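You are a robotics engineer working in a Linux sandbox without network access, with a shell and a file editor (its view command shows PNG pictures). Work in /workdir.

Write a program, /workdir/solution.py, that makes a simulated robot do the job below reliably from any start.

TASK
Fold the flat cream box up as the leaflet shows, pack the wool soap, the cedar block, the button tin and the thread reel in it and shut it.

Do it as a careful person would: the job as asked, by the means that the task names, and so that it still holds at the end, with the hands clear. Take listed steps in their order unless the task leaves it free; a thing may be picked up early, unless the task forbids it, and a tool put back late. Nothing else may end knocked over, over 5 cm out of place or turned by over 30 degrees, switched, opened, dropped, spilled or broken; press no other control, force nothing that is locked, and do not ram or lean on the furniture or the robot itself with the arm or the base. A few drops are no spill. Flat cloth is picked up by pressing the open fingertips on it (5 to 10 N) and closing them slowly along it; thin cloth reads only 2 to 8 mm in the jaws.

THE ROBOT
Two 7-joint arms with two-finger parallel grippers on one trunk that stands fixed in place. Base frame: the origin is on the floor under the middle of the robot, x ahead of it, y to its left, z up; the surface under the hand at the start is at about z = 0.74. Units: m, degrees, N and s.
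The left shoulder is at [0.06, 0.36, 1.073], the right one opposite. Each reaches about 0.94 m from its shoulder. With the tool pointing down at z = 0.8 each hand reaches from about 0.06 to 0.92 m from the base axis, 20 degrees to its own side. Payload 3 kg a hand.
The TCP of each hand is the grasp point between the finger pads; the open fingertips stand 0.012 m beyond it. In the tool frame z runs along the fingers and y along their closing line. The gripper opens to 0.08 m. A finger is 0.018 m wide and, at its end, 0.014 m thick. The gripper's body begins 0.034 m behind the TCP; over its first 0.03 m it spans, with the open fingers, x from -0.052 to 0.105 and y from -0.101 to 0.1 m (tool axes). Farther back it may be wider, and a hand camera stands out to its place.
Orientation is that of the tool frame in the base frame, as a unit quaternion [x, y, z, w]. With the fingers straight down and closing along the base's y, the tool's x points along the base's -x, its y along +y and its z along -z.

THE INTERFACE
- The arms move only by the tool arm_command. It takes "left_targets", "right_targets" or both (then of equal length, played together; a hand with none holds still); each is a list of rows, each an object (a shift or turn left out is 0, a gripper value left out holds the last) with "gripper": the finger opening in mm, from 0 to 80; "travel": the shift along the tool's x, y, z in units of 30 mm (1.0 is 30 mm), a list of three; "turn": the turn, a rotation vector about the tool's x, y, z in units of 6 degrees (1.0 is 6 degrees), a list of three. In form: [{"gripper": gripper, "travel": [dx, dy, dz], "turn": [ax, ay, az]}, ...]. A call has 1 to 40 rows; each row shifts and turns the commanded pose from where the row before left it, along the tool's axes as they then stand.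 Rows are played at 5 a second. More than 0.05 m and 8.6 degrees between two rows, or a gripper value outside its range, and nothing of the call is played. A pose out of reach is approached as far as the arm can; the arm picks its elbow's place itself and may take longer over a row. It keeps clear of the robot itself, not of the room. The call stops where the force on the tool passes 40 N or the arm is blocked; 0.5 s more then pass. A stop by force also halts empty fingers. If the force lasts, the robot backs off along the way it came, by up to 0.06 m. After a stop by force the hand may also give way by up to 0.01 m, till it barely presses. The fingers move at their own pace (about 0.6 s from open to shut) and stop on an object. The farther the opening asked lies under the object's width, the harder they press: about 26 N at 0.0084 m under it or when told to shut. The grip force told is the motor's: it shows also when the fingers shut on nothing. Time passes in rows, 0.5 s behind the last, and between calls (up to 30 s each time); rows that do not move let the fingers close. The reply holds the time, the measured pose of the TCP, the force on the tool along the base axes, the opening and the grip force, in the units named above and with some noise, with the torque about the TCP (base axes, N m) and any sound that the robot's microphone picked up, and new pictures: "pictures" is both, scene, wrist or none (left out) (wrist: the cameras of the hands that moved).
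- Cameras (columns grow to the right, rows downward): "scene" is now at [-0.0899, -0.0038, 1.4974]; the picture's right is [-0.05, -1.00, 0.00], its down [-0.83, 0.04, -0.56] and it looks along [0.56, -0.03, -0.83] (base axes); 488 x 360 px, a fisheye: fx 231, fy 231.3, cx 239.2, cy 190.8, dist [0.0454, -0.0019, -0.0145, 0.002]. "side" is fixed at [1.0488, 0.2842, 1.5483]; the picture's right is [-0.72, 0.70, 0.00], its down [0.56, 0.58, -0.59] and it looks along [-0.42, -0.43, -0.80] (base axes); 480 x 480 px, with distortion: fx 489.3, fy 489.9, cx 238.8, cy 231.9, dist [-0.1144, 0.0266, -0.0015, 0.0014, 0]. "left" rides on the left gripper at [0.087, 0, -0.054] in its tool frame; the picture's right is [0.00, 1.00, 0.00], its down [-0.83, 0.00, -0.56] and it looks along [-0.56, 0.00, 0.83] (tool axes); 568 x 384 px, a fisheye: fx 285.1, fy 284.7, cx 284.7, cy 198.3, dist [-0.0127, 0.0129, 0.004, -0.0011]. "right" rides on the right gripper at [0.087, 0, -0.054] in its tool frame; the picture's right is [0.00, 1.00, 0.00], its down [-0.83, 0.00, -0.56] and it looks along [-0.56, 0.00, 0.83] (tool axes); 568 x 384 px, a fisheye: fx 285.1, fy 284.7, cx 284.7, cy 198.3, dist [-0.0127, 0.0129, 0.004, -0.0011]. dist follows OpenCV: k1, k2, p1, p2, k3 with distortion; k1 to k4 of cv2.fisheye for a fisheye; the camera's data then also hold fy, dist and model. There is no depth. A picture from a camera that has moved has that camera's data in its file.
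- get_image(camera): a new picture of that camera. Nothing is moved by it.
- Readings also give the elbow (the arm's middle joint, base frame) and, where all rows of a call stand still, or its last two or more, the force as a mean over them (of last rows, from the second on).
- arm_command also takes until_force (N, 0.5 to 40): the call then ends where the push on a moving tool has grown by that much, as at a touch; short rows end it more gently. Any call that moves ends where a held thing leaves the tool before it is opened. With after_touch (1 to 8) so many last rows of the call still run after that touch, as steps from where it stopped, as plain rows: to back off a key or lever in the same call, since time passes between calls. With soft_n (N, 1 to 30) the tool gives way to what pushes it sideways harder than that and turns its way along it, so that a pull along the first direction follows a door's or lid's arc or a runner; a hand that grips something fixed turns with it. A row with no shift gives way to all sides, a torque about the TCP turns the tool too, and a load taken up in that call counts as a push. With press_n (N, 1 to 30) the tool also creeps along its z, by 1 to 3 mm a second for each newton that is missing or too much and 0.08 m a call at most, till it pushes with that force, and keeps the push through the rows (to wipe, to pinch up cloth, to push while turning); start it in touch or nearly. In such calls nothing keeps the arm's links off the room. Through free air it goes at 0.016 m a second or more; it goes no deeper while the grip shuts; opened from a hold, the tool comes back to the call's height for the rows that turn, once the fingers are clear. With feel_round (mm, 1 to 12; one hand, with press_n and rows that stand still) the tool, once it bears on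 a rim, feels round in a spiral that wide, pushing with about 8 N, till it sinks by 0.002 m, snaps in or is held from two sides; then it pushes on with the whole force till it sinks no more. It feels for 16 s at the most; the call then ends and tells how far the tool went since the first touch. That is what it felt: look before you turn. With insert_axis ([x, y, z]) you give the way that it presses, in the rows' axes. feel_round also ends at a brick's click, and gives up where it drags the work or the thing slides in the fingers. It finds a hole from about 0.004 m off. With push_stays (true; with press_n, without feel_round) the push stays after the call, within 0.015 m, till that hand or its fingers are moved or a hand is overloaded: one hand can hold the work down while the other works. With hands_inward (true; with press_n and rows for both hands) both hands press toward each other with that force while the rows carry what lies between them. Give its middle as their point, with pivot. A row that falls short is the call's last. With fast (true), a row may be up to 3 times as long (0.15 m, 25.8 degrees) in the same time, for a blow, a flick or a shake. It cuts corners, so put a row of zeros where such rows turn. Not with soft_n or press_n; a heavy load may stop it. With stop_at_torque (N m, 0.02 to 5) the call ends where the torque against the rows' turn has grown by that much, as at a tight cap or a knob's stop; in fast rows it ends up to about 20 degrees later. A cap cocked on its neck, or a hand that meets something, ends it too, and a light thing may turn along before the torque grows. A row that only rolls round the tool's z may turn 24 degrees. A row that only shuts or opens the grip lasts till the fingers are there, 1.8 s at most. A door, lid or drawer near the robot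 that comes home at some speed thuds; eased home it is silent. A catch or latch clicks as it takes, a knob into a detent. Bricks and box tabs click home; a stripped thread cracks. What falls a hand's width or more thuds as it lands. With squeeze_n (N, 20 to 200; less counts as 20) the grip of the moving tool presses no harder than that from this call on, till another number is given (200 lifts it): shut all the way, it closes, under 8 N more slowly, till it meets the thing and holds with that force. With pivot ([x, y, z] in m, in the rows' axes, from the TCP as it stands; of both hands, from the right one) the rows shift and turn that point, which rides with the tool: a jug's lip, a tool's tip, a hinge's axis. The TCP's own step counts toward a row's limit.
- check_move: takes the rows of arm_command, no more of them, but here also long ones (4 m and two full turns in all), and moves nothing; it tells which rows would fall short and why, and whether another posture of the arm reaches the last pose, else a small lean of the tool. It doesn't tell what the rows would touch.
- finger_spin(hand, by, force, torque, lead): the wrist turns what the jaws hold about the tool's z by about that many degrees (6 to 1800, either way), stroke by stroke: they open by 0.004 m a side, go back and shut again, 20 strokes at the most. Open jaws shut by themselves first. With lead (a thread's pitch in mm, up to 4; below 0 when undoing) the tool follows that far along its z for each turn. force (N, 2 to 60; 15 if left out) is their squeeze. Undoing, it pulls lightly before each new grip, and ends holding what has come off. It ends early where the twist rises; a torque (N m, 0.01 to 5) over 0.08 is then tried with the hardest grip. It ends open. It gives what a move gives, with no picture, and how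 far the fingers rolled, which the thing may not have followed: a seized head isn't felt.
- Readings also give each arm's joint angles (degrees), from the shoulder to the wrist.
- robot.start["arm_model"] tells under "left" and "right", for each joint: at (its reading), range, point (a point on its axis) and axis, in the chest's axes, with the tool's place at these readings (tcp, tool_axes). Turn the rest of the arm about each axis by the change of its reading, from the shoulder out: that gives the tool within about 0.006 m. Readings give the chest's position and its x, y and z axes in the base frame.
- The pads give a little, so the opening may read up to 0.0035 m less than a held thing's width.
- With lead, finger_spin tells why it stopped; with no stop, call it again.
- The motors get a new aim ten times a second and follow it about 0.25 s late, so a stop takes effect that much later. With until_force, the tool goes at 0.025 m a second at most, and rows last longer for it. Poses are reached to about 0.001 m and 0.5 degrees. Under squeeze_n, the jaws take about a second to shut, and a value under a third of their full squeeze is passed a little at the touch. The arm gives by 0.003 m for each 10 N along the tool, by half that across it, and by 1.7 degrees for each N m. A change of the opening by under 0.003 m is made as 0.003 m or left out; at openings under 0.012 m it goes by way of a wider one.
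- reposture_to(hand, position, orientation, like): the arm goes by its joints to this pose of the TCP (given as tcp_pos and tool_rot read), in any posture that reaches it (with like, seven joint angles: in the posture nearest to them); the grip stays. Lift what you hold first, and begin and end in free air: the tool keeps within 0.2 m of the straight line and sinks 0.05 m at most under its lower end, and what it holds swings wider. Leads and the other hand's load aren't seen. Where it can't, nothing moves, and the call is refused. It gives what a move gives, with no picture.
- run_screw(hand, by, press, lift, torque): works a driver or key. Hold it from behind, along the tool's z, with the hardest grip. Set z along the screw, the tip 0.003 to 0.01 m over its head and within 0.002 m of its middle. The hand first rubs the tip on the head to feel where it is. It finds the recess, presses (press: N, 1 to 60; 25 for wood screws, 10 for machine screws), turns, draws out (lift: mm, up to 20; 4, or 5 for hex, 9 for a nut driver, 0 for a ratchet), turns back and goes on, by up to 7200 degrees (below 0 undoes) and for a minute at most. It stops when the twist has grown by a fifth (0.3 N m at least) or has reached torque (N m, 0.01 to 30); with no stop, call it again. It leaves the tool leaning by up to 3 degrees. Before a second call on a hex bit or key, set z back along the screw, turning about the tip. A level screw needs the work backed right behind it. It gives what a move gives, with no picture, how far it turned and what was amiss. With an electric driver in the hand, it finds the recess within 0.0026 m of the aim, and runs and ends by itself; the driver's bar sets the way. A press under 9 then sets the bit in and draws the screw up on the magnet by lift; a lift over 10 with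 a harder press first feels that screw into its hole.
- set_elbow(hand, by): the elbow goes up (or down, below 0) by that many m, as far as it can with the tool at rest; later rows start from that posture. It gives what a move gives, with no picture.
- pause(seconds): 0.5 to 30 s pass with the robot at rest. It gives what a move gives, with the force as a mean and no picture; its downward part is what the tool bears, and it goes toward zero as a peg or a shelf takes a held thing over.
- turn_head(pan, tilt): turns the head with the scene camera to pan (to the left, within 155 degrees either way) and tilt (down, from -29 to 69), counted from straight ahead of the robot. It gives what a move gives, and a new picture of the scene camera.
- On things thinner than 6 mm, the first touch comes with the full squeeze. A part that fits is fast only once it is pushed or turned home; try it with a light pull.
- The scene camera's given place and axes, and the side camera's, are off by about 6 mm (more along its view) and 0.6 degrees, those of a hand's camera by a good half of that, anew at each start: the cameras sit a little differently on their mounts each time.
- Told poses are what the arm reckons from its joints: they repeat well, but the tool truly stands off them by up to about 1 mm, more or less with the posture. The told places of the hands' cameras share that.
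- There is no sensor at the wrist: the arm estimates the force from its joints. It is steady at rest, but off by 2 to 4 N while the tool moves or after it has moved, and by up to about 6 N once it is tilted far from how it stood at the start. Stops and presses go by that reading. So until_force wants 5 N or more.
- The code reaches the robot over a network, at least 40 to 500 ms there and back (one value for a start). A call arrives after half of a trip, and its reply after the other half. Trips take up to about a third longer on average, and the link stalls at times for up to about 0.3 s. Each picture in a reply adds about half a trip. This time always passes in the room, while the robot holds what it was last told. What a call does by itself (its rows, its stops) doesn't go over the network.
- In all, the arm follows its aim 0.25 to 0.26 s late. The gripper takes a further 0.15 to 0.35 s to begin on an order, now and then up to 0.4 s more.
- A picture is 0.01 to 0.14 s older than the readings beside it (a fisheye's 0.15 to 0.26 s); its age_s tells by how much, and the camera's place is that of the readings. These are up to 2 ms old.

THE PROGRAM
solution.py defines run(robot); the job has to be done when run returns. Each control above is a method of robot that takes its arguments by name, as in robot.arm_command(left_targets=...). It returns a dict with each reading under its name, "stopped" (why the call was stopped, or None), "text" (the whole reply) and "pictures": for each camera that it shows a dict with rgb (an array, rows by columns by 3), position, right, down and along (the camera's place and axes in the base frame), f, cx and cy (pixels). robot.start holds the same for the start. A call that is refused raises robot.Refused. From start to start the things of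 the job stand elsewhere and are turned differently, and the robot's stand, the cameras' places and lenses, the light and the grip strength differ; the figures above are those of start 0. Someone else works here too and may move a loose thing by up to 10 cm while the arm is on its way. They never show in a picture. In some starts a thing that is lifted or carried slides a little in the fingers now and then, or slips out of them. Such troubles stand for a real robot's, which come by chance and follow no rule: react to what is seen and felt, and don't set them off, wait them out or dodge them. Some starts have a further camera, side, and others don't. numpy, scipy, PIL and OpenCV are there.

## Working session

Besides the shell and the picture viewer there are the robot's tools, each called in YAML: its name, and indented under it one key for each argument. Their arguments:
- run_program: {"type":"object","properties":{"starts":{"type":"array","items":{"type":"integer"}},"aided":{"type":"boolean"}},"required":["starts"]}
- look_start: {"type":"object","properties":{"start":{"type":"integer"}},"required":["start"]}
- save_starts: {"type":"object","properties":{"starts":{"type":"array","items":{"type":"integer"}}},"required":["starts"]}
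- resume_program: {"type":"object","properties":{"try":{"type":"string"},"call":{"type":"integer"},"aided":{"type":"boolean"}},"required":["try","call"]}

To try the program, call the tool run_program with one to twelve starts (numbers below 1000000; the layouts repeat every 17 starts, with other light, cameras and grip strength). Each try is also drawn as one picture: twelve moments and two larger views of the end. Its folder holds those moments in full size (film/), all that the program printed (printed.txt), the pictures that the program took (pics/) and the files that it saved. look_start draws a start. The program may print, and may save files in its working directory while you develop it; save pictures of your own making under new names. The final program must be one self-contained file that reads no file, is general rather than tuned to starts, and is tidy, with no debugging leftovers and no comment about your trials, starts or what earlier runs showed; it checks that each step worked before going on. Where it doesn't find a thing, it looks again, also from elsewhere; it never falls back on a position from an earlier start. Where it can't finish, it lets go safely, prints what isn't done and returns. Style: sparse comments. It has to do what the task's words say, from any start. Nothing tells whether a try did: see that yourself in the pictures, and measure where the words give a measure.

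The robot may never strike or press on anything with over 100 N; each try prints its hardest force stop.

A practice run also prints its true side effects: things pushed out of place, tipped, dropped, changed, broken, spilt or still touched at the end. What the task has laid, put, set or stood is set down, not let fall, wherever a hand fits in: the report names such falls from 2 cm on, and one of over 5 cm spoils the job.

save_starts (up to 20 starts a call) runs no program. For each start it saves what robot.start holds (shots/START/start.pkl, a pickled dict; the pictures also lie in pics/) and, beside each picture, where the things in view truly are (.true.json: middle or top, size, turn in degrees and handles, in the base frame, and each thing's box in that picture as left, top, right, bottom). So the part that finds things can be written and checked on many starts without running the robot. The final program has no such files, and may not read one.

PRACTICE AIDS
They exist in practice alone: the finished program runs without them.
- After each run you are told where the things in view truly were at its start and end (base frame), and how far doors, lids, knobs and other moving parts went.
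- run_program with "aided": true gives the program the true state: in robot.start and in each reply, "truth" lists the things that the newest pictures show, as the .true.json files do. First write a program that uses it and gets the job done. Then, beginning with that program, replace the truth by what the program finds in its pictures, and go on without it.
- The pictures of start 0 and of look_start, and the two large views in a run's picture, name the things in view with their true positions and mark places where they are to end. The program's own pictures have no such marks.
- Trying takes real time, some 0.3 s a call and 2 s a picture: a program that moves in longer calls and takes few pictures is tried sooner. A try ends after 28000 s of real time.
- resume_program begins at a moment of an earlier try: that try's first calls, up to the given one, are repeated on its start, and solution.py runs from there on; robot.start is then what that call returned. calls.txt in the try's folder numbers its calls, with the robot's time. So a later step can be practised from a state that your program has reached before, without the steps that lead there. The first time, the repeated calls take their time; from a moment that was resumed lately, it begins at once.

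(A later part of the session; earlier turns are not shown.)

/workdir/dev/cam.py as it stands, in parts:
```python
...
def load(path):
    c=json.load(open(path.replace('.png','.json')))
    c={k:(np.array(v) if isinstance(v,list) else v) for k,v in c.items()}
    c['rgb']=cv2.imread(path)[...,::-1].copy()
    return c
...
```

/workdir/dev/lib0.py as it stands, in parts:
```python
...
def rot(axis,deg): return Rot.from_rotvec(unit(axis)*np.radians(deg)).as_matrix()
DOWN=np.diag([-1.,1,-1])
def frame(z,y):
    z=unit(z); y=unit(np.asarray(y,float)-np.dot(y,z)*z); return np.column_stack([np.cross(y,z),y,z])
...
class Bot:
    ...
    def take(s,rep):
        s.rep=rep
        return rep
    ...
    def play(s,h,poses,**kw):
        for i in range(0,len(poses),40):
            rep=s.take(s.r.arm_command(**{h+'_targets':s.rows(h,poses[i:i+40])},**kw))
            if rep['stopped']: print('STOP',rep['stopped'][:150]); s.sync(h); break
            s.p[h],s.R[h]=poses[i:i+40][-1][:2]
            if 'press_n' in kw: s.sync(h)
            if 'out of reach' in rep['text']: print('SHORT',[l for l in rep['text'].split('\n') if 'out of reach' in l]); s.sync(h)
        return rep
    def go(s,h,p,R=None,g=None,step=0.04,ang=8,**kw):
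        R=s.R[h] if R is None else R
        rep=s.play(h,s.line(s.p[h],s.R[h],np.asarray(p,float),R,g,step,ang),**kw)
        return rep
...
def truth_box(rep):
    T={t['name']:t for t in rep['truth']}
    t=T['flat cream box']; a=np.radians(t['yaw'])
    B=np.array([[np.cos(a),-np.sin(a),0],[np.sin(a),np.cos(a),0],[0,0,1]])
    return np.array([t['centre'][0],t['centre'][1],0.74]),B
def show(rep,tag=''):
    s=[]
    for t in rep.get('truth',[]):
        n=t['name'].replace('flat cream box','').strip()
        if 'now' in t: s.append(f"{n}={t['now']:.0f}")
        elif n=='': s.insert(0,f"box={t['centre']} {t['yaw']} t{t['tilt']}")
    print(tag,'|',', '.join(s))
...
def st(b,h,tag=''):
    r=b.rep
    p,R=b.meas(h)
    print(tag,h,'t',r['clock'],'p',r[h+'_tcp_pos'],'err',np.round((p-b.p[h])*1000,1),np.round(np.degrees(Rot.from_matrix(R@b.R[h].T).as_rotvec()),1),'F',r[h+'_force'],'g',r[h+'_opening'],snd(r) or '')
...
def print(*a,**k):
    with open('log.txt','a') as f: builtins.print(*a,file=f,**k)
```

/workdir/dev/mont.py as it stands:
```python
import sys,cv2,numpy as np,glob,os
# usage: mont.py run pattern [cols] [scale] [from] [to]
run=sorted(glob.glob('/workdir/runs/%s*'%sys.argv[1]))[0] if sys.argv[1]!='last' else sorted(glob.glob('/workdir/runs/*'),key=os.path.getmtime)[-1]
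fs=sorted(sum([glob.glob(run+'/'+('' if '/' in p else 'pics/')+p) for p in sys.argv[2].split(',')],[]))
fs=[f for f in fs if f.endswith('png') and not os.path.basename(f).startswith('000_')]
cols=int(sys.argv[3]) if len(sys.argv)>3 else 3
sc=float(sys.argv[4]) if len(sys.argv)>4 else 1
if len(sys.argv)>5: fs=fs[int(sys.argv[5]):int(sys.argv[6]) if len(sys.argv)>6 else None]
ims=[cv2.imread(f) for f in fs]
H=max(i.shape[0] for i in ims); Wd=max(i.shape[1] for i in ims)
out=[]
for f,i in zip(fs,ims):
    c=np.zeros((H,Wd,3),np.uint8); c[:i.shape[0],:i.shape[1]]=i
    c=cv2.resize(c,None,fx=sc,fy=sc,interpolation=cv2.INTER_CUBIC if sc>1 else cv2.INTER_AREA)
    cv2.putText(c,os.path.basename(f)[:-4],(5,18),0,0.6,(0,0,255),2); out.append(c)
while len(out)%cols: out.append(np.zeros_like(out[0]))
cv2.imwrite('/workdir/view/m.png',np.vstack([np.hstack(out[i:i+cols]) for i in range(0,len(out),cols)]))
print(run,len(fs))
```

```bash
cd /workdir; cat runs/007*/log.txt | cut -c1-170; python3 dev/mont.py 007 '*' 3 1
```

```text
 left t 2.8 p [0.6114, 0.0049, 0.9038] err [ 0.6 -0.2 -0.1] [ 0.1 -0.2  0. ] F [-0.2, -0.6, 0.4] g 0.0801 
 left t 4.2 p [0.6108, 0.0045, 0.7696] err [ 0.  -0.6  0.7] [ 0.  -0.3  0.3] F [-0.4, -0.4, 1.1] g 0.0801 
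 left t 6.2 p [0.6118, 0.005, 0.7568] err [ 1.  -0.1  6.9] [ 0.1 -0.1  0.2] F [-5.2, 2.4, 15.2] g 0.0801 
 right t 9.5 p [0.5123, -0.1019, 0.9074] err [-0.1  0.1  0.4] [-0.2  0.2 -0.1] F [-0.5, -1.0, 1.7] g 0.0801 
 right t 12.3 p [0.5073, -0.0526, 0.7582] err [-0.8 -0.4  1.2] [-0.   0.2  0.2] F [1.5, 1.0, 3.9] g 0.0801 
1 right t 13.6 p [0.5147, -0.0517, 0.758] err [-0.8 -0.1  1. ] [-0.   0.4 -0.1] F [-1.9, -1.1, 5.3] g 0.0801 
 left t 13.6 p [0.612, 0.005, 0.7568] err [ 1.2 -0.1  6.9] [ 0.  -0.1  0.3] F [-3.4, 2.6, 14.5] g 0.0801 
 right t 16.2 p [0.5199, -0.0507, 0.7767] err [-0.7  0.4  0.7] [-0.1  0.1  0.2] F [0.6, 0.2, -0.9] g 0.0801 
 | box=[0.594, -0.021, 0.741] -175.0 t0, right side=0, front wall=0, right back ear=0, left side=0, wall top=-0, left front ear=0, back wall=0, inner wall=-0, right front
 right t 18.5 p [0.5073, -0.0522, 0.7584] err [-0.8  0.   1.4] [-0.   0.2  0.2] F [0.6, 1.2, 2.2] g 0.0798 
2 right t 19.7 p [0.5152, -0.0519, 0.7582] err [-1.3 -0.4  1.2] [-0.   0.4 -0.1] F [-3.3, 0.3, 4.4] g 0.0801 
 left t 19.7 p [0.6122, 0.0049, 0.7568] err [ 1.4 -0.2  6.9] [ 0.  -0.1  0.3] F [-2.7, 2.0, 14.3] g 0.0801 
 right t 22.4 p [0.52, -0.0512, 0.7765] err [-1.6 -0.2  0.5] [-0.1 -0.   0. ] F [-0.2, 0.8, 1.3] g 0.0801 
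 | box=[0.594, -0.021, 0.741] -175.0 t0, right side=1, front wall=0, right back ear=0, left side=0, wall top=-0, left front ear=0, back wall=0, inner wall=-0, right front
 right t 24.7 p [0.5067, -0.0524, 0.7583] err [-1.4 -0.2  1.3] [-0.   0.2  0. ] F [0.2, 1.7, 3.9] g 0.0798 
3 right t 26.1 p [0.5155, -0.0517, 0.7583] err [-2.  -0.3  1.3] [-0.1  0.5 -0.1] F [-2.3, -0.6, 4.4] g 0.0801 
 left t 26.1 p [0.6123, 0.0049, 0.7568] err [ 1.5 -0.2  6.9] [ 0.  -0.1  0.3] F [-3.2, 2.1, 15.1] g 0.0801 
 right t 28.7 p [0.521, -0.0513, 0.7762] err [-1.6 -0.4  0.2] [-0.1 -0.   0. ] F [2.1, 0.1, 0.6] g 0.0801 
 | box=[0.594, -0.021, 0.741] -175.0 t0, right side=1, front wall=0, right back ear=0, left side=0, wall top=-0, left front ear=0, back wall=0, inner wall=-0, right front
 right t 31.0 p [0.5067, -0.0531, 0.7584] err [-1.4 -0.9  1.4] [-0.   0.2  0. ] F [-0.5, -0.5, 4.5] g 0.0801 
4 right t 32.5 p [0.5159, -0.052, 0.7581] err [-2.6 -0.7  1.1] [-0.1  0.5 -0.1] F [-2.7, 0.5, 5.4] g 0.0801 
 left t 32.5 p [0.6124, 0.0049, 0.7569] err [ 1.6 -0.2  7. ] [ 0.  -0.1  0.3] F [-2.3, 0.7, 13.5] g 0.0801 
 right t 35.1 p [0.5215, -0.0513, 0.7764] err [-2.1 -0.4  0.4] [-0.1 -0.   0. ] F [0.1, -0.7, -0.9] g 0.0801 
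 | box=[0.595, -0.021, 0.741] -175.0 t0, right side=1, front wall=0, right back ear=0, left side=0, wall top=-0, left front ear=0, back wall=0, inner wall=-0, right front
 right t 37.5 p [0.506, -0.0521, 0.7582] err [-2.1  0.1  1.2] [-0.   0.2  0. ] F [-1.3, -0.4, 3.5] g 0.0801 
6 right t 39.2 p [0.5163, -0.0519, 0.7579] err [-4.2 -0.8  0.9] [-0.1  0.6 -0.1] F [-5.9, -2.2, 5.9] g 0.0801 
 left t 39.2 p [0.6126, 0.0048, 0.7569] err [ 1.8 -0.3  7. ] [-0.1 -0.1  0.3] F [-1.7, 0.5, 13.6] g 0.0801 
 right t 41.8 p [0.5234, -0.0507, 0.7762] err [-2.2 -0.   0.2] [-0.1 -0.   0. ] F [0.3, -0.2, 0.4] g 0.0801 
 | box=[0.596, -0.021, 0.741] -174.0 t0, right side=0, front wall=0, right back ear=0, left side=0, wall top=-0, left front ear=0, back wall=-0, inner wall=-0, right fron
 | box=[0.596, -0.021, 0.741] -174.0 t0, right side=0, front wall=0, right back ear=0, left side=0, wall top=-0, left front ear=0, back wall=-0, inner wall=-0, right fron
/workdir/runs/007_start0 6
```

```bash
cd /workdir/dev && cat > e5.py <<'EOF'
def run(robot):
    b=Bot(robot)
    o,B=truth_box(robot.start)
    W=lambda x,y,z:o+B@np.array([x,y,z])
    X,Y,Z=B.T
    RR=frame(-Z,X)
    tip=lambda p,R:p-R[:,2]*0.012
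    b.go('right',tip(W(0,0.0,0.05),RR),RR,g=0); st(b,'right')
    for k in range(3):
        b.go('right',tip(W(0.0041,0.0041,0.0541),RR),RR,step=0.00018); st(b,'right','small')
        b.go('right',tip(W(0,0.0,0.05),RR),RR); st(b,'right','back')
    for z in (0.005,0.003,0.002,0.001,-0.001,-0.003,-0.005):
        b.go('right',tip(W(0,0.0,z),RR),RR,step=0.01); st(b,'right',z)
    for k in range(1,5):
        b.go('right',tip(W(0,-0.003*k,-0.005),RR),RR,step=0.001); st(b,'right','drag')
    show(robot.get_image(camera='side'))
    b.go('right',tip(W(0,-0.012,0.05),RR),RR); st(b,'right','up')
    b.go('right',tip(W(0,0.16,0.05),RR),RR); st(b,'right','up')
    RL=rot(X,15)@frame(-Z,-X)
    b.go('left',tip(W(-0.0,-0.05,0.1),RL),RL,g=80)
    b.go('left',tip(W(-0.0,-0.05,0.015),RL),RL); st(b,'left')
    b.go('left',tip(W(-0.0,-0.05,-0.005),RL),RL,step=0.003); st(b,'left')
    b.go('right',tip(W(0,0.16,-0.002),RR),RR,step=0.005); st(b,'right','down')
    for k in range(1,7):
        b.go('right',tip(W(0,0.16-0.003*k,-0.002),RR),RR,step=0.001); st(b,'right','rub'); st(b,'left')
    show(robot.get_image(camera='side'))
    b.go('right',tip(W(0,0.142,0.05),RR),RR); st(b,'right','up')
    b.go('left',tip(W(-0.0,-0.05,0.05),RL),RL); st(b,'left')
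EOF
cat lib0.py e5.py > ../solution.py
```

```text
(no output)
```

run_program:
  starts: [0]
  aided: true

```text
start 0: the program ran to its end; ended at 65 s after 34 calls; force stops 0; side effects: none; picture: runs/008_start0/film.png
truly, at the start (base frame, m): flat cream box middle [0.593, -0.021, 0.741], turned -175.0 degrees; wool soap middle [0.826, 0.025, 0.749], turned -48.0 degrees; flat cream box inside top [0.593, -0.022, 0.743], turned -175.0 degrees; cedar block middle [0.783, -0.215, 0.749], turned -140.0 degrees; button tin middle [0.395, -0.03, 0.749], turned 49.0 degrees; thread reel middle [0.446, -0.148, 0.75], turned 32.0 degrees; flat cream box right lid wing middle [0.518, -0.198, 0.741], turned to 0.0 degrees (shut 90.0, open 0.0); flat cream box lid flap middle [0.615, -0.264, 0.741], turned to 0.0 degrees (shut 90.0, open 0.0); box leaflet middle [0.661, -0.431, 0.873], turned -180.0 degrees; flat cream box lid middle [0.608, -0.187, 0.741], turned to -0.0 degrees (shut 90.0, open 0.0); flat cream box right back ear middle [0.501, -0.115, 0.741], turned to 0.0 degrees (shut 90.0, open 0.0); flat cream box back wall middle [0.601, -0.107, 0.741], turned to -0.0 degrees (shut 90.0, open 0.0); flat cream box inner wall middle [0.581, 0.11, 0.741], turned to 0.0 degrees (shut 90.0, open 0.0); flat cream box left lid wing middle [0.7, -0.182, 0.741], turned to 0.0 degrees (shut 90.0, open 0.0); flat cream box right side middle [0.492, -0.03, 0.741], turned to 0.0 degrees (shut 90.0, open 0.0); flat cream box wall top middle [0.583, 0.088, 0.741], turned to -0.0 degrees (shut 90.0, open 0.0)
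truly, at the end (base frame, m): flat cream box middle [0.594, -0.011, 0.742], turned -175.0 degrees; wool soap middle [0.826, 0.025, 0.749], turned -48.0 degrees; flat cream box inside top [0.594, -0.012, 0.743], turned -175.0 degrees; cedar block middle [0.783, -0.215, 0.749], turned -140.0 degrees; button tin middle [0.395, -0.03, 0.749], turned 49.0 degrees; thread reel middle [0.446, -0.148, 0.75], turned 32.0 degrees; flat cream box lid middle [0.609, -0.177, 0.742], turned to 0.0 degrees (shut 90.0, open 0.0); flat cream box front wall middle [0.586, 0.075, 0.742], turned to 0.0 degrees (shut 90.0, open 0.0); flat cream box back wall middle [0.602, -0.097, 0.742], turned to -0.0 degrees (shut 90.0, open 0.0); flat cream box wall top middle [0.584, 0.098, 0.742], turned to -0.0 degrees (shut 90.0, open 0.0); flat cream box inner wall middle [0.582, 0.121, 0.742], turned to -0.0 degrees (shut 90.0, open 0.0); flat cream box right lid wing middle [0.519, -0.188, 0.742], turned to 0.0 degrees (shut 90.0, open 0.0); flat cream box lid flap middle [0.616, -0.253, 0.742], turned to 0.0 degrees (shut 90.0, open 0.0); flat cream box left lid wing middle [0.701, -0.171, 0.742], turned to 0.0 degrees (shut 90.0, open 0.0); flat cream box right side middle [0.493, -0.02, 0.742], turned to 0.0 degrees (shut 90.0, open 0.0); flat cream box right front ear middle [0.486, 0.067, 0.742], turned to 0.0 degrees (shut 90.0, open 0.0)
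truly, parts that move: flat cream box right lid wing turns from 90 (shut) to 0 (open) degrees: 0 at the start, 0 to 0 on the way, 0 at the end; flat cream box lid flap turns from 90 (shut) to 0 (open) degrees: 0 at the start, 0 to 0 on the way, 0 at the end; flat cream box lid turns from 90 (shut) to 0 (open) degrees: -0 at the start, -0 to -0 on the way, 0 at the end; flat cream box right back ear turns from 90 (shut) to 0 (open) degrees: 0 at the start, 0 to 0 on the way, 0 at the end; flat cream box back wall turns from 90 (shut) to 0 (open) degrees: -0 at the start, -0 to -0 on the way, -0 at the end; flat cream box inner wall turns from 90 (shut) to 0 (open) degrees: 0 at the start, 0 to 0 on the way, -0 at the end; flat cream box left lid wing turns from 90 (shut) to 0 (open) degrees: 0 at the start, 0 to 0 on the way, 0 at the end; flat cream box right side turns from 90 (shut) to 0 (open) degrees: 0 at the start, 0 to 0 on the way, 0 at the end
```

```bash
cd /workdir; cat runs/008*/log.txt | cut -c1-140
```

```text
 right t 3.1 p [0.5931, -0.0203, 0.8016] err [ 0.1  0.7 -0.4] [-0.   0.2  0.1] F [-0.3, -1.4, 1.3] g 0.0 
small right t 11.7 p [0.5894, -0.025, 0.8061] err [0.1 0.4 0. ] [-0.1 -0.1  0.1] F [-1.5, -1.2, 1.1] g 0.0 
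back right t 12.6 p [0.5928, -0.0209, 0.8014] err [-0.2  0.1 -0.6] [-0.1 -0.1  0.1] F [-0.9, -1.1, 0.4] g 0.0 
small right t 21.2 p [0.5897, -0.0254, 0.8057] err [ 0.4  0.  -0.4] [-0.1 -0.1  0.1] F [-0.7, 0.1, -0.2] g 0.0 
back right t 22.0 p [0.5933, -0.0208, 0.8014] err [ 0.3  0.2 -0.6] [-0.1 -0.1  0.1] F [-1.1, -0.7, 1.6] g 0.0 
small right t 30.6 p [0.5892, -0.025, 0.8054] err [-0.1  0.4 -0.7] [-0.1 -0.2  0.1] F [-0.1, 1.1, 2.7] g 0.0 
back right t 31.4 p [0.5933, -0.0205, 0.8019] err [ 0.3  0.5 -0.1] [-0.1 -0.1  0.1] F [-0.1, 0.0, 3.4] g 0.0 
0.005 right t 33.1 p [0.5933, -0.0204, 0.7563] err [ 0.3  0.6 -0.7] [-0.1 -0.1  0.1] F [0.1, -0.2, 3.4] g 0.0 
0.003 right t 34.0 p [0.5934, -0.0205, 0.7553] err [0.4 0.5 0.3] [-0.1 -0.2  0.1] F [0.3, 0.4, 5.9] g 0.0 
0.002 right t 34.9 p [0.5934, -0.0205, 0.7552] err [0.4 0.5 1.2] [-0.1 -0.2  0.1] F [-0.4, -0.2, 8.0] g 0.0 
0.001 right t 35.7 p [0.5934, -0.0205, 0.7552] err [0.4 0.5 2.2] [-0.1 -0.2  0.1] F [-1.3, -0.9, 10.4] g 0.0 
-0.001 right t 36.5 p [0.5934, -0.0205, 0.7552] err [0.4 0.5 4.2] [-0.1 -0.2  0.1] F [-2.8, -2.1, 14.6] g 0.0 
-0.003 right t 37.3 p [0.5935, -0.0205, 0.7551] err [0.5 0.5 6.1] [-0.1 -0.2  0.1] F [-4.7, -3.3, 18.9] g 0.0 
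-0.005 right t 38.1 p [0.5937, -0.0204, 0.7551] err [0.7 0.6 8.1] [-0.1 -0.2  0.1] F [-6.3, -4.4, 23.5] g 0.0 
drag right t 39.4 p [0.5944, -0.0191, 0.7553] err [ 1.7 -1.1  8.3] [-0.1 -0.3 -0.1] F [-4.0, -6.1, 22.8] g 0.0 
drag right t 40.9 p [0.5952, -0.0163, 0.7552] err [ 2.7 -1.3  8.2] [-0.2 -0.4 -0.1] F [-2.5, -6.9, 22.4] g 0.0 
drag right t 42.1 p [0.5955, -0.014, 0.7552] err [ 3.3 -2.   8.2] [-0.2 -0.4 -0.1] F [-1.2, -7.7, 23.0] g 0.0 
drag right t 43.3 p [0.5955, -0.0114, 0.7552] err [ 3.5 -2.4  8.2] [-0.1 -0.5 -0.1] F [1.7, -7.2, 21.6] g 0.0 
 | box=[0.596, -0.012, 0.741] -175.0 t0, front wall=0, back wall=0, right side=0, left side=0, wall top=-0, inner wall=-0, right back ear=0,
up right t 44.5 p [0.5922, -0.0092, 0.8009] err [ 0.2 -0.2 -1.1] [-0.1 -0.1  0.1] F [-0.4, 0.9, 1.8] g 0.0 
up right t 46.1 p [0.6073, -0.1799, 0.8019] err [ 0.4  0.5 -0.1] [ 0.  -0.2  0.2] F [1.0, 1.1, -0.4] g 0.0 
 left t 50.2 p [0.5882, 0.0318, 0.766] err [-0.2 -0.1 -0.6] [ 0.1  0.1 -0. ] F [-0.7, -0.7, 0.6] g 0.0801 
 left t 52.2 p [0.5887, 0.0317, 0.7568] err [ 0.3 -0.2 10.2] [ 0.2  0.  -0. ] F [-6.6, 2.7, 23.1] g 0.0794 
down right t 55.0 p [0.6062, -0.1801, 0.7553] err [-0.7  0.3  5.3] [-0.1 -0.2  0.1] F [-5.0, -1.9, 14.9] g 0.0 
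rub right t 56.5 p [0.6065, -0.18, 0.7553] err [-0.2 -2.6  5.3] [-0.2 -0.1 -0.1] F [-5.8, -7.5, 16.0] g 0.0 
 left t 56.5 p [0.5888, 0.0317, 0.7568] err [ 0.4 -0.2 10.2] [ 0.2  0.  -0. ] F [-6.0, 2.6, 24.2] g 0.0794 
rub right t 57.9 p [0.6074, -0.1784, 0.7552] err [ 1.  -4.   5.2] [-0.2 -0.1 -0.1] F [-4.6, -10.4, 16.7] g 0.0 
 left t 57.9 p [0.5889, 0.0317, 0.7568] err [ 0.5 -0.2 10.2] [ 0.2  0.  -0. ] F [-6.4, 2.7, 24.3] g 0.0798 
rub right t 59.3 p [0.6078, -0.1753, 0.7552] err [ 1.6 -3.9  5.2] [-0.1 -0.3 -0.1] F [0.7, -7.9, 13.1] g 0.0 
 left t 59.3 p [0.5889, 0.0317, 0.7568] err [ 0.5 -0.2 10.2] [ 0.2  0.  -0. ] F [-6.7, 3.1, 24.9] g 0.0798 
rub right t 60.7 p [0.6079, -0.1719, 0.7554] err [ 2.  -3.5  5.4] [-0.1 -0.3 -0.1] F [0.4, -8.3, 12.9] g 0.0 
 left t 60.7 p [0.5889, 0.0317, 0.7568] err [ 0.5 -0.2 10.2] [ 0.2  0.  -0. ] F [-6.4, 2.9, 24.7] g 0.0798 
rub right t 62.0 p [0.608, -0.1692, 0.7553] err [ 2.4 -3.8  5.3] [-0.1 -0.3 -0.1] F [-1.2, -10.7, 13.9] g 0.0 
 left t 62.0 p [0.5889, 0.0317, 0.7568] err [ 0.5 -0.2 10.2] [ 0.2  0.  -0. ] F [-6.0, 2.8, 24.3] g 0.0798 
rub right t 63.2 p [0.6081, -0.1658, 0.7554] err [ 2.7 -3.3  5.4] [-0.2 -0.4 -0.1] F [2.1, -10.6, 12.8] g 0.0 
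 left t 63.2 p [0.589, 0.0317, 0.7568] err [ 0.6 -0.2 10.2] [ 0.2  0.  -0. ] F [-6.3, 2.9, 24.5] g 0.0798 
 | box=[0.594, -0.011, 0.741] -175.0 t0, lid=0, front wall=0, wall top=-0, back wall=-0, lid flap=0, inner wall=-0, right lid wing=0, left l
up right t 64.4 p [0.6051, -0.1616, 0.8015] err [-0.3  0.9 -0.5] [-0.1 -0.2  0.1] F [0.0, 0.5, 1.5] g 0.0 
 left t 65.4 p [0.5877, 0.0315, 0.8007] err [-0.7 -0.4 -0.9] [ 0.1  0.1 -0. ] F [-0.8, -1.8, -1.3] g 0.0801 
```

```bash
cd /workdir/dev && cat > e3.py <<'EOF'
def run(robot):
    b=Bot(robot)
    o,B=truth_box(robot.start)
    W=lambda x,y,z:o+B@np.array([x,y,z])
    X,Y,Z=B.T
    RL=rot(X,20)@frame(-Z,-X)
    tip=lambda p,R:p-R[:,2]*0.012-R[:,0]*0.009
    b.go('left',tip(W(-0.02,-0.03,0.15),RL),RL,g=80)
    b.go('left',tip(W(-0.02,-0.03,0.015),RL),RL)
    b.go('left',tip(W(-0.02,-0.03,-0.009),RL),RL,step=0.003); st(b,'left')
    RR=frame(-Z,-Y)
    pad=lambda p,R:p-R[:,2]*0.012+R[:,0]*0.009
    yy=0.02
    b.go('right',pad(W(0.126,yy+0.05,0.15),RR),RR,g=0); st(b,'right')
    for d in (2,4,6,8):
        b.go('right',pad(W(0.126,yy,0.03),RR),RR)
        b.go('right',pad(W(0.126,yy,0.0),RR),RR,step=0.01); st(b,'right')
        x=0.1195-d/1000
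        b.go('right',pad(W(x,yy,0.0),RR),RR,step=0.003); st(b,'right',d); st(b,'left')
        for a0,a1 in ((1,7),(7,13),(13,31)):
            P=[(pad(W(x-0.038*(1-np.cos(t)),yy,0.0+0.038*np.sin(t)),RR),RR,None) for t in np.radians(np.arange(a0,a1,1.5))]
            r=b.play('right',P,pictures='wrist'); st(b,'right'); show(r)
EOF
cat lib0.py e3.py > ../solution.py
```

```text
(no output)
```

run_program:
  starts: [0]
  aided: true

```text
start 0: the program ran to its end; ended at 59 s after 29 calls; force stops 0; side effects: care box is still touched; picture: runs/009_start0/film.png
truly, at the start (base frame, m): flat cream box middle [0.593, -0.021, 0.741], turned -175.0 degrees; wool soap middle [0.826, 0.025, 0.749], turned -48.0 degrees; flat cream box inside top [0.593, -0.022, 0.743], turned -175.0 degrees; cedar block middle [0.783, -0.215, 0.749], turned -140.0 degrees; button tin middle [0.395, -0.03, 0.749], turned 49.0 degrees; thread reel middle [0.446, -0.148, 0.75], turned 32.0 degrees; flat cream box right lid wing middle [0.518, -0.198, 0.741], turned to 0.0 degrees (shut 90.0, open 0.0); flat cream box lid flap middle [0.615, -0.264, 0.741], turned to 0.0 degrees (shut 90.0, open 0.0); box leaflet middle [0.661, -0.431, 0.873], turned -180.0 degrees; flat cream box lid middle [0.608, -0.187, 0.741], turned to -0.0 degrees (shut 90.0, open 0.0); flat cream box right back ear middle [0.501, -0.115, 0.741], turned to 0.0 degrees (shut 90.0, open 0.0); flat cream box back wall middle [0.601, -0.107, 0.741], turned to -0.0 degrees (shut 90.0, open 0.0); flat cream box inner wall middle [0.581, 0.11, 0.741], turned to 0.0 degrees (shut 90.0, open 0.0); flat cream box left lid wing middle [0.7, -0.182, 0.741], turned to 0.0 degrees (shut 90.0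, open 0.0); flat cream box right side middle [0.492, -0.03, 0.741], turned to 0.0 degrees (shut 90.0, open 0.0); flat cream box wall top middle [0.583, 0.088, 0.741], turned to -0.0 degrees (shut 90.0, open 0.0)
truly, at the end (base frame, m): flat cream box middle [0.595, -0.022, 0.741], turned -175.0 degrees; wool soap middle [0.826, 0.025, 0.749], turned -48.0 degrees; flat cream box inside top [0.595, -0.023, 0.743], turned -175.0 degrees; cedar block middle [0.783, -0.215, 0.749], turned -140.0 degrees; button tin middle [0.395, -0.03, 0.749], turned 49.0 degrees; thread reel middle [0.446, -0.148, 0.75], turned 32.0 degrees; flat cream box front wall middle [0.587, 0.064, 0.741], turned to 0.0 degrees (shut 90.0, open 0.0); flat cream box left side middle [0.695, -0.013, 0.741], turned to 0.0 degrees (shut 90.0, open 0.0); flat cream box wall top middle [0.585, 0.087, 0.742], turned to -0.0 degrees (shut 90.0, open 0.0); flat cream box left front ear middle [0.687, 0.074, 0.742], turned to 0.0 degrees (shut 90.0, open 0.0); flat cream box inner wall middle [0.583, 0.109, 0.742], turned to -0.0 degrees (shut 90.0, open 0.0); flat cream box back wall middle [0.602, -0.108, 0.741], turned to 0.0 degrees (shut 90.0, open 0.0); flat cream box right side middle [0.494, -0.031, 0.741], turned to 0.0 degrees (shut 90.0, open 0.0); flat cream box right front ear middle [0.486, 0.056, 0.742], turned to 0.0 degrees (shut 90.0, open 0.0); flat cream box left back ear middle [0.703, -0.098, 0.742], turned to 0.0 degrees (shut 90.0, open 0.0); flat cream box right back ear middle [0.502, -0.116, 0.742], turned to 0.0 degrees (shut 90.0, open 0.0)
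truly, parts that move: flat cream box right lid wing turns from 90 (shut) to 0 (open) degrees: 0 at the start, 0 to 0 on the way, 0 at the end; flat cream box lid flap turns from 90 (shut) to 0 (open) degrees: 0 at the start, 0 to 0 on the way, 0 at the end; flat cream box lid turns from 90 (shut) to 0 (open) degrees: -0 at the start, -0 to -0 on the way, -0 at the end; flat cream box right back ear turns from 90 (shut) to 0 (open) degrees: 0 at the start, 0 to 0 on the way, 0 at the end; flat cream box back wall turns from 90 (shut) to 0 (open) degrees: -0 at the start, -0 to -0 on the way, 0 at the end; flat cream box inner wall turns from 90 (shut) to 0 (open) degrees: 0 at the start, 0 to 0 on the way, -0 at the end; flat cream box left lid wing turns from 90 (shut) to 0 (open) degrees: 0 at the start, 0 to 0 on the way, 0 at the end; flat cream box right side turns from 90 (shut) to 0 (open) degrees: 0 at the start, 0 to 0 on the way, 0 at the end
```

```bash
cd /workdir; cat runs/009*/log.txt | cut -c1-120; python3 dev/mont.py 009 '*' 3 1
```

```text
 left t 6.7 p [0.6116, 0.0062, 0.7571] err [ 0.9 -0.1 11.7] [-0.1 -0.   0. ] F [-6.1, 3.4, 23.2] g 0.0798 
SHORT ['right hand out of reach, approached as far as the arm can: row 6 (row 6: the arm would meet the other arm; short
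 right t 8.6 p [0.4642, -0.1181, 0.908] err [0. 0. 0.] [0. 0. 0.] F [-1.0, -0.6, 2.1] g 0.0 ['right hand out of reach, a
SHORT ['right hand out of reach, approached as far as the arm can: row 1 (row 1: the arm would meet the other arm; short
SHORT ['right hand out of reach, approached as far as the arm can: row 1 (row 1: the arm would meet the other arm; short
 right t 10.3 p [0.4643, -0.1176, 0.9068] err [0. 0. 0.] [0. 0. 0.] F [-1.0, -1.4, 3.3] g 0.0 ['right hand out of reach,
2 right t 22.9 p [0.4644, -0.1176, 0.9068] err [ -4.3 -65.7 154.8] [ 0.2  0.2 -0.6] F [-0.9, -1.3, 3.1] g 0.0 
 left t 22.9 p [0.6121, 0.006, 0.7571] err [ 1.4 -0.3 11.7] [-0.1 -0.   0. ] F [-6.1, 3.3, 25.1] g 0.0798 
 right t 24.5 p [0.4644, -0.1173, 0.9107] err [ -4.5 -65.4 155.1] [ 0.2  0.1 -0.5] F [-0.7, 0.5, 2.3] g 0.0 
 | box=[0.594, -0.021, 0.741] -175.0 t0, front wall=0, left side=0, wall top=-0, left front ear=0, inner wall=-0, back w
 right t 26.0 p [0.4653, -0.1175, 0.9152] err [ -4.2 -65.6 155.6] [ 0.2  0.1 -0.5] F [-0.1, 1.3, 1.7] g 0.0 
 | box=[0.594, -0.021, 0.741] -175.0 t0, front wall=0, left side=0, wall top=-0, left front ear=0, inner wall=-0, back w
 right t 29.1 p [0.4689, -0.1171, 0.9261] err [ -4.7 -65.6 155.4] [ 0.2  0.1 -0.6] F [0.0, -0.1, 1.8] g 0.0 
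 | box=[0.594, -0.021, 0.741] -175.0 t0, front wall=0, left side=0, wall top=-0, left front ear=0, inner wall=-0, back w
 right t 31.4 p [0.4559, -0.1179, 0.9077] err [ -4.4 -65.2 155.7] [ 0.2  0.1 -0.6] F [0.4, 0.3, 2.5] g 0.0 
4 right t 32.8 p [0.4643, -0.1173, 0.9077] err [ -6.4 -65.5 155.7] [ 0.2  0.2 -0.6] F [-0.2, 0.9, 1.6] g 0.0 
 left t 32.8 p [0.6121, 0.0058, 0.757] err [ 1.4 -0.5 11.6] [-0.1 -0.   0. ] F [-5.3, 2.8, 24.7] g 0.0798 
 right t 34.2 p [0.4642, -0.1172, 0.9107] err [ -6.7 -65.4 155.1] [ 0.2  0.1 -0.6] F [0.0, 1.1, 1.4] g 0.0 
 | box=[0.594, -0.022, 0.741] -175.0 t0, front wall=0, left side=0, wall top=-0, left front ear=0, inner wall=-0, back w
 right t 35.7 p [0.4651, -0.1172, 0.9147] err [ -6.4 -65.5 155.1] [ 0.2  0.1 -0.5] F [0.2, 0.8, 0.4] g 0.0 
 | box=[0.594, -0.022, 0.741] -175.0 t0, front wall=0, left side=0, wall top=-0, left front ear=0, inner wall=-0, back w
 right t 38.8 p [0.469, -0.1171, 0.9262] err [ -6.6 -65.8 155.5] [ 0.2  0.1 -0.6] F [0.4, 1.2, -0.2] g 0.0 
 | box=[0.594, -0.022, 0.741] -175.0 t0, front wall=0, left side=0, wall top=-0, left front ear=0, inner wall=-0, back w
 right t 41.1 p [0.4541, -0.118, 0.9072] err [ -6.2 -65.3 155.2] [ 0.2  0.2 -0.6] F [0.1, 0.8, 3.4] g 0.0 
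6 right t 42.8 p [0.4641, -0.1173, 0.9078] err [ -8.6 -65.7 155.8] [ 0.2  0.2 -0.6] F [1.7, -0.8, 2.3] g 0.0 
 left t 42.8 p [0.6123, 0.0057, 0.757] err [ 1.6 -0.6 11.6] [-0.1 -0.   0. ] F [-4.8, 2.6, 24.3] g 0.0798 
 right t 44.2 p [0.4646, -0.1172, 0.9112] err [ -8.3 -65.6 155.6] [ 0.2  0.1 -0.5] F [1.5, 0.4, 1.7] g 0.0 
 | box=[0.594, -0.022, 0.741] -175.0 t0, front wall=0, left side=0, wall top=-0, left front ear=0, inner wall=-0, back w
 right t 45.8 p [0.4648, -0.1174, 0.9154] err [ -8.7 -65.9 155.8] [ 0.2  0.1 -0.5] F [1.2, 0.2, 0.8] g 0.0 
 | box=[0.594, -0.022, 0.741] -175.0 t0, front wall=0, left side=0, wall top=-0, left front ear=0, inner wall=-0, back w
 right t 48.9 p [0.4688, -0.1172, 0.9265] err [ -8.8 -66.  155.8] [ 0.2  0.1 -0.6] F [-0.7, -0.5, 1.4] g 0.0 
 | box=[0.594, -0.022, 0.741] -175.0 t0, front wall=0, left side=0, wall top=-0, left front ear=0, inner wall=-0, back w
 right t 51.2 p [0.4518, -0.1186, 0.907] err [ -8.5 -65.9 155. ] [ 0.2  0.2 -0.6] F [0.5, -0.1, 2.9] g 0.0 
8 right t 52.8 p [0.4645, -0.1175, 0.9076] err [-10.2 -66.1 155.6] [ 0.2  0.2 -0.5] F [0.4, 0.7, 1.5] g 0.0 
 left t 52.8 p [0.6124, 0.0056, 0.757] err [ 1.7 -0.7 11.6] [-0.1 -0.   0. ] F [-3.9, 1.9, 23.8] g 0.0798 
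 right t 54.2 p [0.4638, -0.1175, 0.9114] err [-11.1 -66.1 155.8] [ 0.2  0.1 -0.5] F [1.0, 0.6, 1.7] g 0.0 
 | box=[0.595, -0.022, 0.741] -175.0 t0, front wall=0, left side=0, wall top=-0, left front ear=0, inner wall=-0, back w
 right t 55.7 p [0.4648, -0.1175, 0.9156] err [-10.7 -66.1 156. ] [ 0.2  0.1 -0.5] F [1.1, -0.9, 1.1] g 0.0 
 | box=[0.595, -0.022, 0.741] -175.0 t0, front wall=0, left side=0, wall top=-0, left front ear=0, inner wall=-0, back w
 right t 58.8 p [0.4693, -0.1175, 0.9265] err [-10.3 -66.5 155.8] [ 0.2  0.1 -0.6] F [1.2, 0.6, 2.1] g 0.0 
 | box=[0.595, -0.022, 0.741] -175.0 t0, front wall=0, left side=0, wall top=-0, left front ear=0, inner wall=-0, back w
/workdir/runs/009_start0 12
```

```bash
cd /workdir/dev && cat >> lib0.py <<'EOF'
KP=np.array([4500,4500,3500,3500,2000,2000,2000.])
def jac(b,h):
    m=b.r.start['arm_model'][h] if 'arm_model' in b.r.start else ARM[h]
    q=np.array(b.rep[h+'_joint angles']); R=np.eye(3); t=np.zeros(3); ax=[]; pt=[]
    for a,p,d in zip(m['axis'],m['point'],q-np.array(m['at'])):
        a,p=R@np.array(a),R@np.array(p)+t; ax.append(a); pt.append(p)
        S=rot(a,d); R,t=S@R,S@(t-p)+p
    tcp=R@np.array(m['tcp'])+t
    return np.array([np.r_[np.cross(a,tcp-p),a] for a,p in zip(ax,pt)]).T
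def loaded(b,h,p,R,F,at):
    """commanded pose at which the tool stands at p,R while force F acts on it at point `at`"""
    J=jac(b,h); T=np.cross(at-p,F)
    d=J@(J.T@np.r_[F,T]/KP)
    d[:3]+=R@(np.array([1.5e-4,1.5e-4,3e-4])*(R.T@F)); d[3:]+=np.radians(1.7)*T
    return p-d[:3],Rot.from_rotvec(-d[3:]).as_matrix()@R
EOF
python3 - <<'EOF'
import pickle
d=pickle.load(open('/workdir/shots/0/start.pkl','rb'))
open('/workdir/dev/lib0.py','a').write('ARM='+repr(d['arm_model'])+'\n')
EOF
cat > e6.py <<'EOF'
def run(robot):
    b=Bot(robot)
    o,B=truth_box(robot.start)
    W=lambda x,y,z:o+B@np.array([x,y,z])
    X,Y,Z=B.T
    b.go('left',[0.5,0.35,1.1],DOWN)
    h='right'
    def pose(xa,tilt,g,N,y=0.0,z=0.0032):
        R=rot(Y,tilt)@frame(-Z,X)
        A=W(xa,y,z); p=A-R@np.array([0,-g/2-(0.0 if tilt>0 else 0.012),0.012])-(0 if tilt>0 else 0.012*X)
        return loaded(b,h,p,R,N*Z,A-0.006*X)
    b.go(h,*pose(0.043,2,0.08,0,z=0.1),g=80)
    b.go(h,*pose(0.043,2,0.08,0,z=0.006)); st(b,h)
    N=20
    b.go(h,*pose(0.043,2,0.08,N),step=0.003); st(b,h,'pressed')
    b.go(h,*pose(0.043,2,0.08,N),g=72); st(b,h,'closed'); b.take(robot.pause(seconds=0.5)); st(b,h); print(b.rep['right_finger_force'])
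    for tilt in (0,-2,-4,-6,-8):
        r=b.go(h,*pose(0.047,tilt,0.072,N),ang=0.7,pictures='wrist'); st(b,h,tilt); print(b.rep['right_finger_force']); show(r)
    r=b.go(h,b.p[h],g=80,pictures='wrist'); show(r)
    r=b.go(h,b.p[h]+0.06*Z,g=80,pictures='wrist'); show(r)
EOF
cat lib0.py e6.py > ../solution.py
```

```text
(no output)
```

run_program:
  starts: [0]
  aided: true

```text
start 0: the program ran to its end; ended at 24 s after 13 calls; force stops 0; side effects: none; picture: runs/010_start0/film.png
truly, at the start (base frame, m): flat cream box middle [0.593, -0.021, 0.741], turned -175.0 degrees; wool soap middle [0.826, 0.025, 0.749], turned -48.0 degrees; flat cream box inside top [0.593, -0.022, 0.743], turned -175.0 degrees; cedar block middle [0.783, -0.215, 0.749], turned -140.0 degrees; button tin middle [0.395, -0.03, 0.749], turned 49.0 degrees; thread reel middle [0.446, -0.148, 0.75], turned 32.0 degrees; flat cream box right lid wing middle [0.518, -0.198, 0.741], turned to 0.0 degrees (shut 90.0, open 0.0); flat cream box lid flap middle [0.615, -0.264, 0.741], turned to 0.0 degrees (shut 90.0, open 0.0); box leaflet middle [0.661, -0.431, 0.873], turned -180.0 degrees; flat cream box lid middle [0.608, -0.187, 0.741], turned to -0.0 degrees (shut 90.0, open 0.0); flat cream box right back ear middle [0.501, -0.115, 0.741], turned to 0.0 degrees (shut 90.0, open 0.0); flat cream box back wall middle [0.601, -0.107, 0.741], turned to -0.0 degrees (shut 90.0, open 0.0); flat cream box inner wall middle [0.581, 0.11, 0.741], turned to 0.0 degrees (shut 90.0, open 0.0); flat cream box left lid wing middle [0.7, -0.182, 0.741], turned to 0.0 degrees (shut 90.0, open 0.0); flat cream box right side middle [0.492, -0.03, 0.741], turned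 to 0.0 degrees (shut 90.0, open 0.0); flat cream box wall top middle [0.583, 0.088, 0.741], turned to -0.0 degrees (shut 90.0, open 0.0)
truly, at the end (base frame, m): flat cream box middle [0.594, -0.021, 0.742], turned -175.0 degrees; wool soap middle [0.826, 0.025, 0.749], turned -48.0 degrees; flat cream box inside top [0.594, -0.022, 0.743], turned -175.0 degrees; cedar block middle [0.783, -0.215, 0.749], turned -140.0 degrees; button tin middle [0.395, -0.03, 0.749], turned 49.0 degrees; thread reel middle [0.446, -0.148, 0.75], turned 32.0 degrees; flat cream box right side middle [0.493, -0.03, 0.742], turned to 0.1 degrees (shut 90.0, open 0.0); flat cream box right back ear middle [0.501, -0.115, 0.742], turned to 0.0 degrees (shut 90.0, open 0.0); flat cream box right front ear middle [0.485, 0.057, 0.742], turned to 0.0 degrees (shut 90.0, open 0.0); flat cream box back wall middle [0.601, -0.107, 0.742], turned to 0.0 degrees (shut 90.0, open 0.0); flat cream box front wall middle [0.586, 0.065, 0.742], turned to 0.0 degrees (shut 90.0, open 0.0); flat cream box wall top middle [0.584, 0.088, 0.742], turned to -0.0 degrees (shut 90.0, open 0.0); flat cream box inner wall middle [0.582, 0.111, 0.742], turned to -0.0 degrees (shut 90.0, open 0.0); flat cream box right lid wing middle [0.518, -0.198, 0.742], turned to 0.0 degrees (shut 90.0, open 0.0); flat cream box left side middle [0.694, -0.012, 0.742], turned to 0.0 degrees (shut 90.0, open 0.0); flat cream box lid middle [0.609, -0.187, 0.742], turned to -0.0 degrees (shut 90.0, open 0.0)
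truly, parts that move: flat cream box right lid wing turns from 90 (shut) to 0 (open) degrees: 0 at the start, 0 to 0 on the way, 0 at the end; flat cream box lid flap turns from 90 (shut) to 0 (open) degrees: 0 at the start, 0 to 0 on the way, 0 at the end; flat cream box lid turns from 90 (shut) to 0 (open) degrees: -0 at the start, -0 to -0 on the way, -0 at the end; flat cream box right back ear turns from 90 (shut) to 0 (open) degrees: 0 at the start, 0 to 0 on the way, 0 at the end; flat cream box back wall turns from 90 (shut) to 0 (open) degrees: -0 at the start, -0 to -0 on the way, 0 at the end; flat cream box inner wall turns from 90 (shut) to 0 (open) degrees: 0 at the start, 0 to 0 on the way, -0 at the end; flat cream box left lid wing turns from 90 (shut) to 0 (open) degrees: 0 at the start, 0 to 0 on the way, 0 at the end; flat cream box right side turns from 90 (shut) to 0 (open) degrees: 0 at the start, 0 to 10.8 on the way, 0.1 at the end
```

```bash
cd /workdir; cat runs/010*/log.txt | cut -c1-140; python3 dev/mont.py 010 '*' 3 1
```

```text
 right t 5.8 p [0.5096, -0.028, 0.7568] err [-0.3  0.3  0.2] [-0.1 -0.3  0.2] F [0.3, -1.1, 1.7] g 0.0801 
pressed right t 7.3 p [0.5104, -0.0287, 0.7539] err [2.1 0.8 8.3] [ 0.1 -1.3  0.1] F [-1.9, -3.6, 18.2] g 0.0794 
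closed right t 12.9 p [0.5107, -0.0285, 0.7539] err [2.4 1.  8.3] [ 0.3 -1.4  0.1] F [-0.1, -2.9, 17.8] g 0.0759 
 right t 14.0 p [0.5107, -0.0285, 0.7539] err [2.4 1.  8.3] [ 0.3 -1.4 -0. ] F [0.0, -2.9, 17.7] g 0.0759 
10.3
0 right t 15.2 p [0.5108, -0.0282, 0.755] err [2.2 1.3 8. ] [ 0.3 -1.5 -0. ] F [1.2, -3.3, 17.2] g 0.0759 
9.8
 | box=[0.592, -0.021, 0.741] -175.0 t0, right side=3, right back ear=0, right front ear=0, front wall=0, back wall=0, wall top=-0, inner wa
-2 right t 16.5 p [0.5115, -0.0281, 0.7565] err [2.5 1.3 7.8] [ 0.2 -1.7  0. ] F [1.1, -4.5, 14.9] g 0.0759 
8.9
 | box=[0.592, -0.021, 0.741] -175.0 t0, right side=7, right back ear=0, right front ear=0, front wall=0, back wall=0, wall top=-0, inner wa
-4 right t 17.8 p [0.5117, -0.0281, 0.7577] err [2.3 1.3 7.3] [ 0.3 -1.9  0. ] F [0.5, -1.4, 13.4] g 0.0756 
8.0
 | box=[0.592, -0.021, 0.741] -175.0 t0, right side=11, right back ear=0, right front ear=0, front wall=0, back wall=0, wall top=-0, inner w
-6 right t 19.1 p [0.5129, -0.0282, 0.7592] err [3.1 1.1 7.1] [ 0.5 -1.8 -0.1] F [1.5, 0.0, 14.2] g 0.0724 
0.6
 | box=[0.591, -0.021, 0.741] -175.0 t0, right side=0, right back ear=0, right front ear=0, front wall=0, back wall=0, wall top=-0, inner wa
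-8 right t 20.4 p [0.5136, -0.0281, 0.7607] err [3.2 1.1 6.9] [ 0.4 -1.7 -0.1] F [0.9, -1.1, 15.8] g 0.0724 
0.0
 | box=[0.591, -0.021, 0.741] -175.0 t0, right side=0, right back ear=0, right front ear=0, front wall=0, back wall=0, wall top=-0, inner wa
 | box=[0.594, -0.021, 0.741] -175.0 t0, right side=0, right back ear=0, right front ear=0, front wall=0, back wall=0, wall top=-0, inner wa
 | box=[0.594, -0.021, 0.742] -175.0 t0, right side=0, right back ear=0, right front ear=0, back wall=0, front wall=0, wall top=-0, inner wa
/workdir/runs/010_start0 7
```

```bash
cd /workdir/dev && cat > e6.py <<'EOF'
def run(robot):
    b=Bot(robot)
    o,B=truth_box(robot.start)
    W=lambda x,y,z:o+B@np.array([x,y,z])
    X,Y,Z=B.T
    b.go('left',[0.5,0.35,1.1],DOWN)
    h='right'
    def pose(xa,tilt,g,N,y=0.0,z=0.0032):
        R=rot(Y,tilt)@frame(-Z,X)
        A=W(xa,y,z); p=A-R@np.array([0,-g/2-(0.0 if tilt>0 else 0.012),0.012])-(0 if tilt>0 else 0.012*X)
        return loaded(b,h,p,R,N*Z,A-0.006*X)
    b.go(h,*pose(0.043,2,0.08,0,z=0.1),g=80)
    for top,N,gc in ((-8,25,67),(-14,25,66),(-20,25,64)):
        b.go(h,*pose(0.043,2,0.08,0,z=0.006))
        b.go(h,*pose(0.043,1.8,0.08,N),step=0.003); st(b,h,'pressed')
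        b.go(h,*pose(0.045,1.8,0.074,N),g=gc); st(b,h,'closed'); print(b.rep['right_finger_force'])
        g=b.rep['right_opening']
        P=[pose(0.1195-g,t,g*np.cos(np.radians(t-2)),N)+(None,) for t in np.arange(1,top-1,-2.)]
        r=b.play(h,P,pictures='wrist'); st(b,h,top); print(b.rep['right_finger_force']); show(r)
        r=b.go(h,b.p[h],g=80)
        r=b.go(h,b.p[h]+0.06*Z,g=80,pictures='wrist'); show(r)
EOF
cat lib0.py e6.py > ../solution.py
```

```text
(no output)
```

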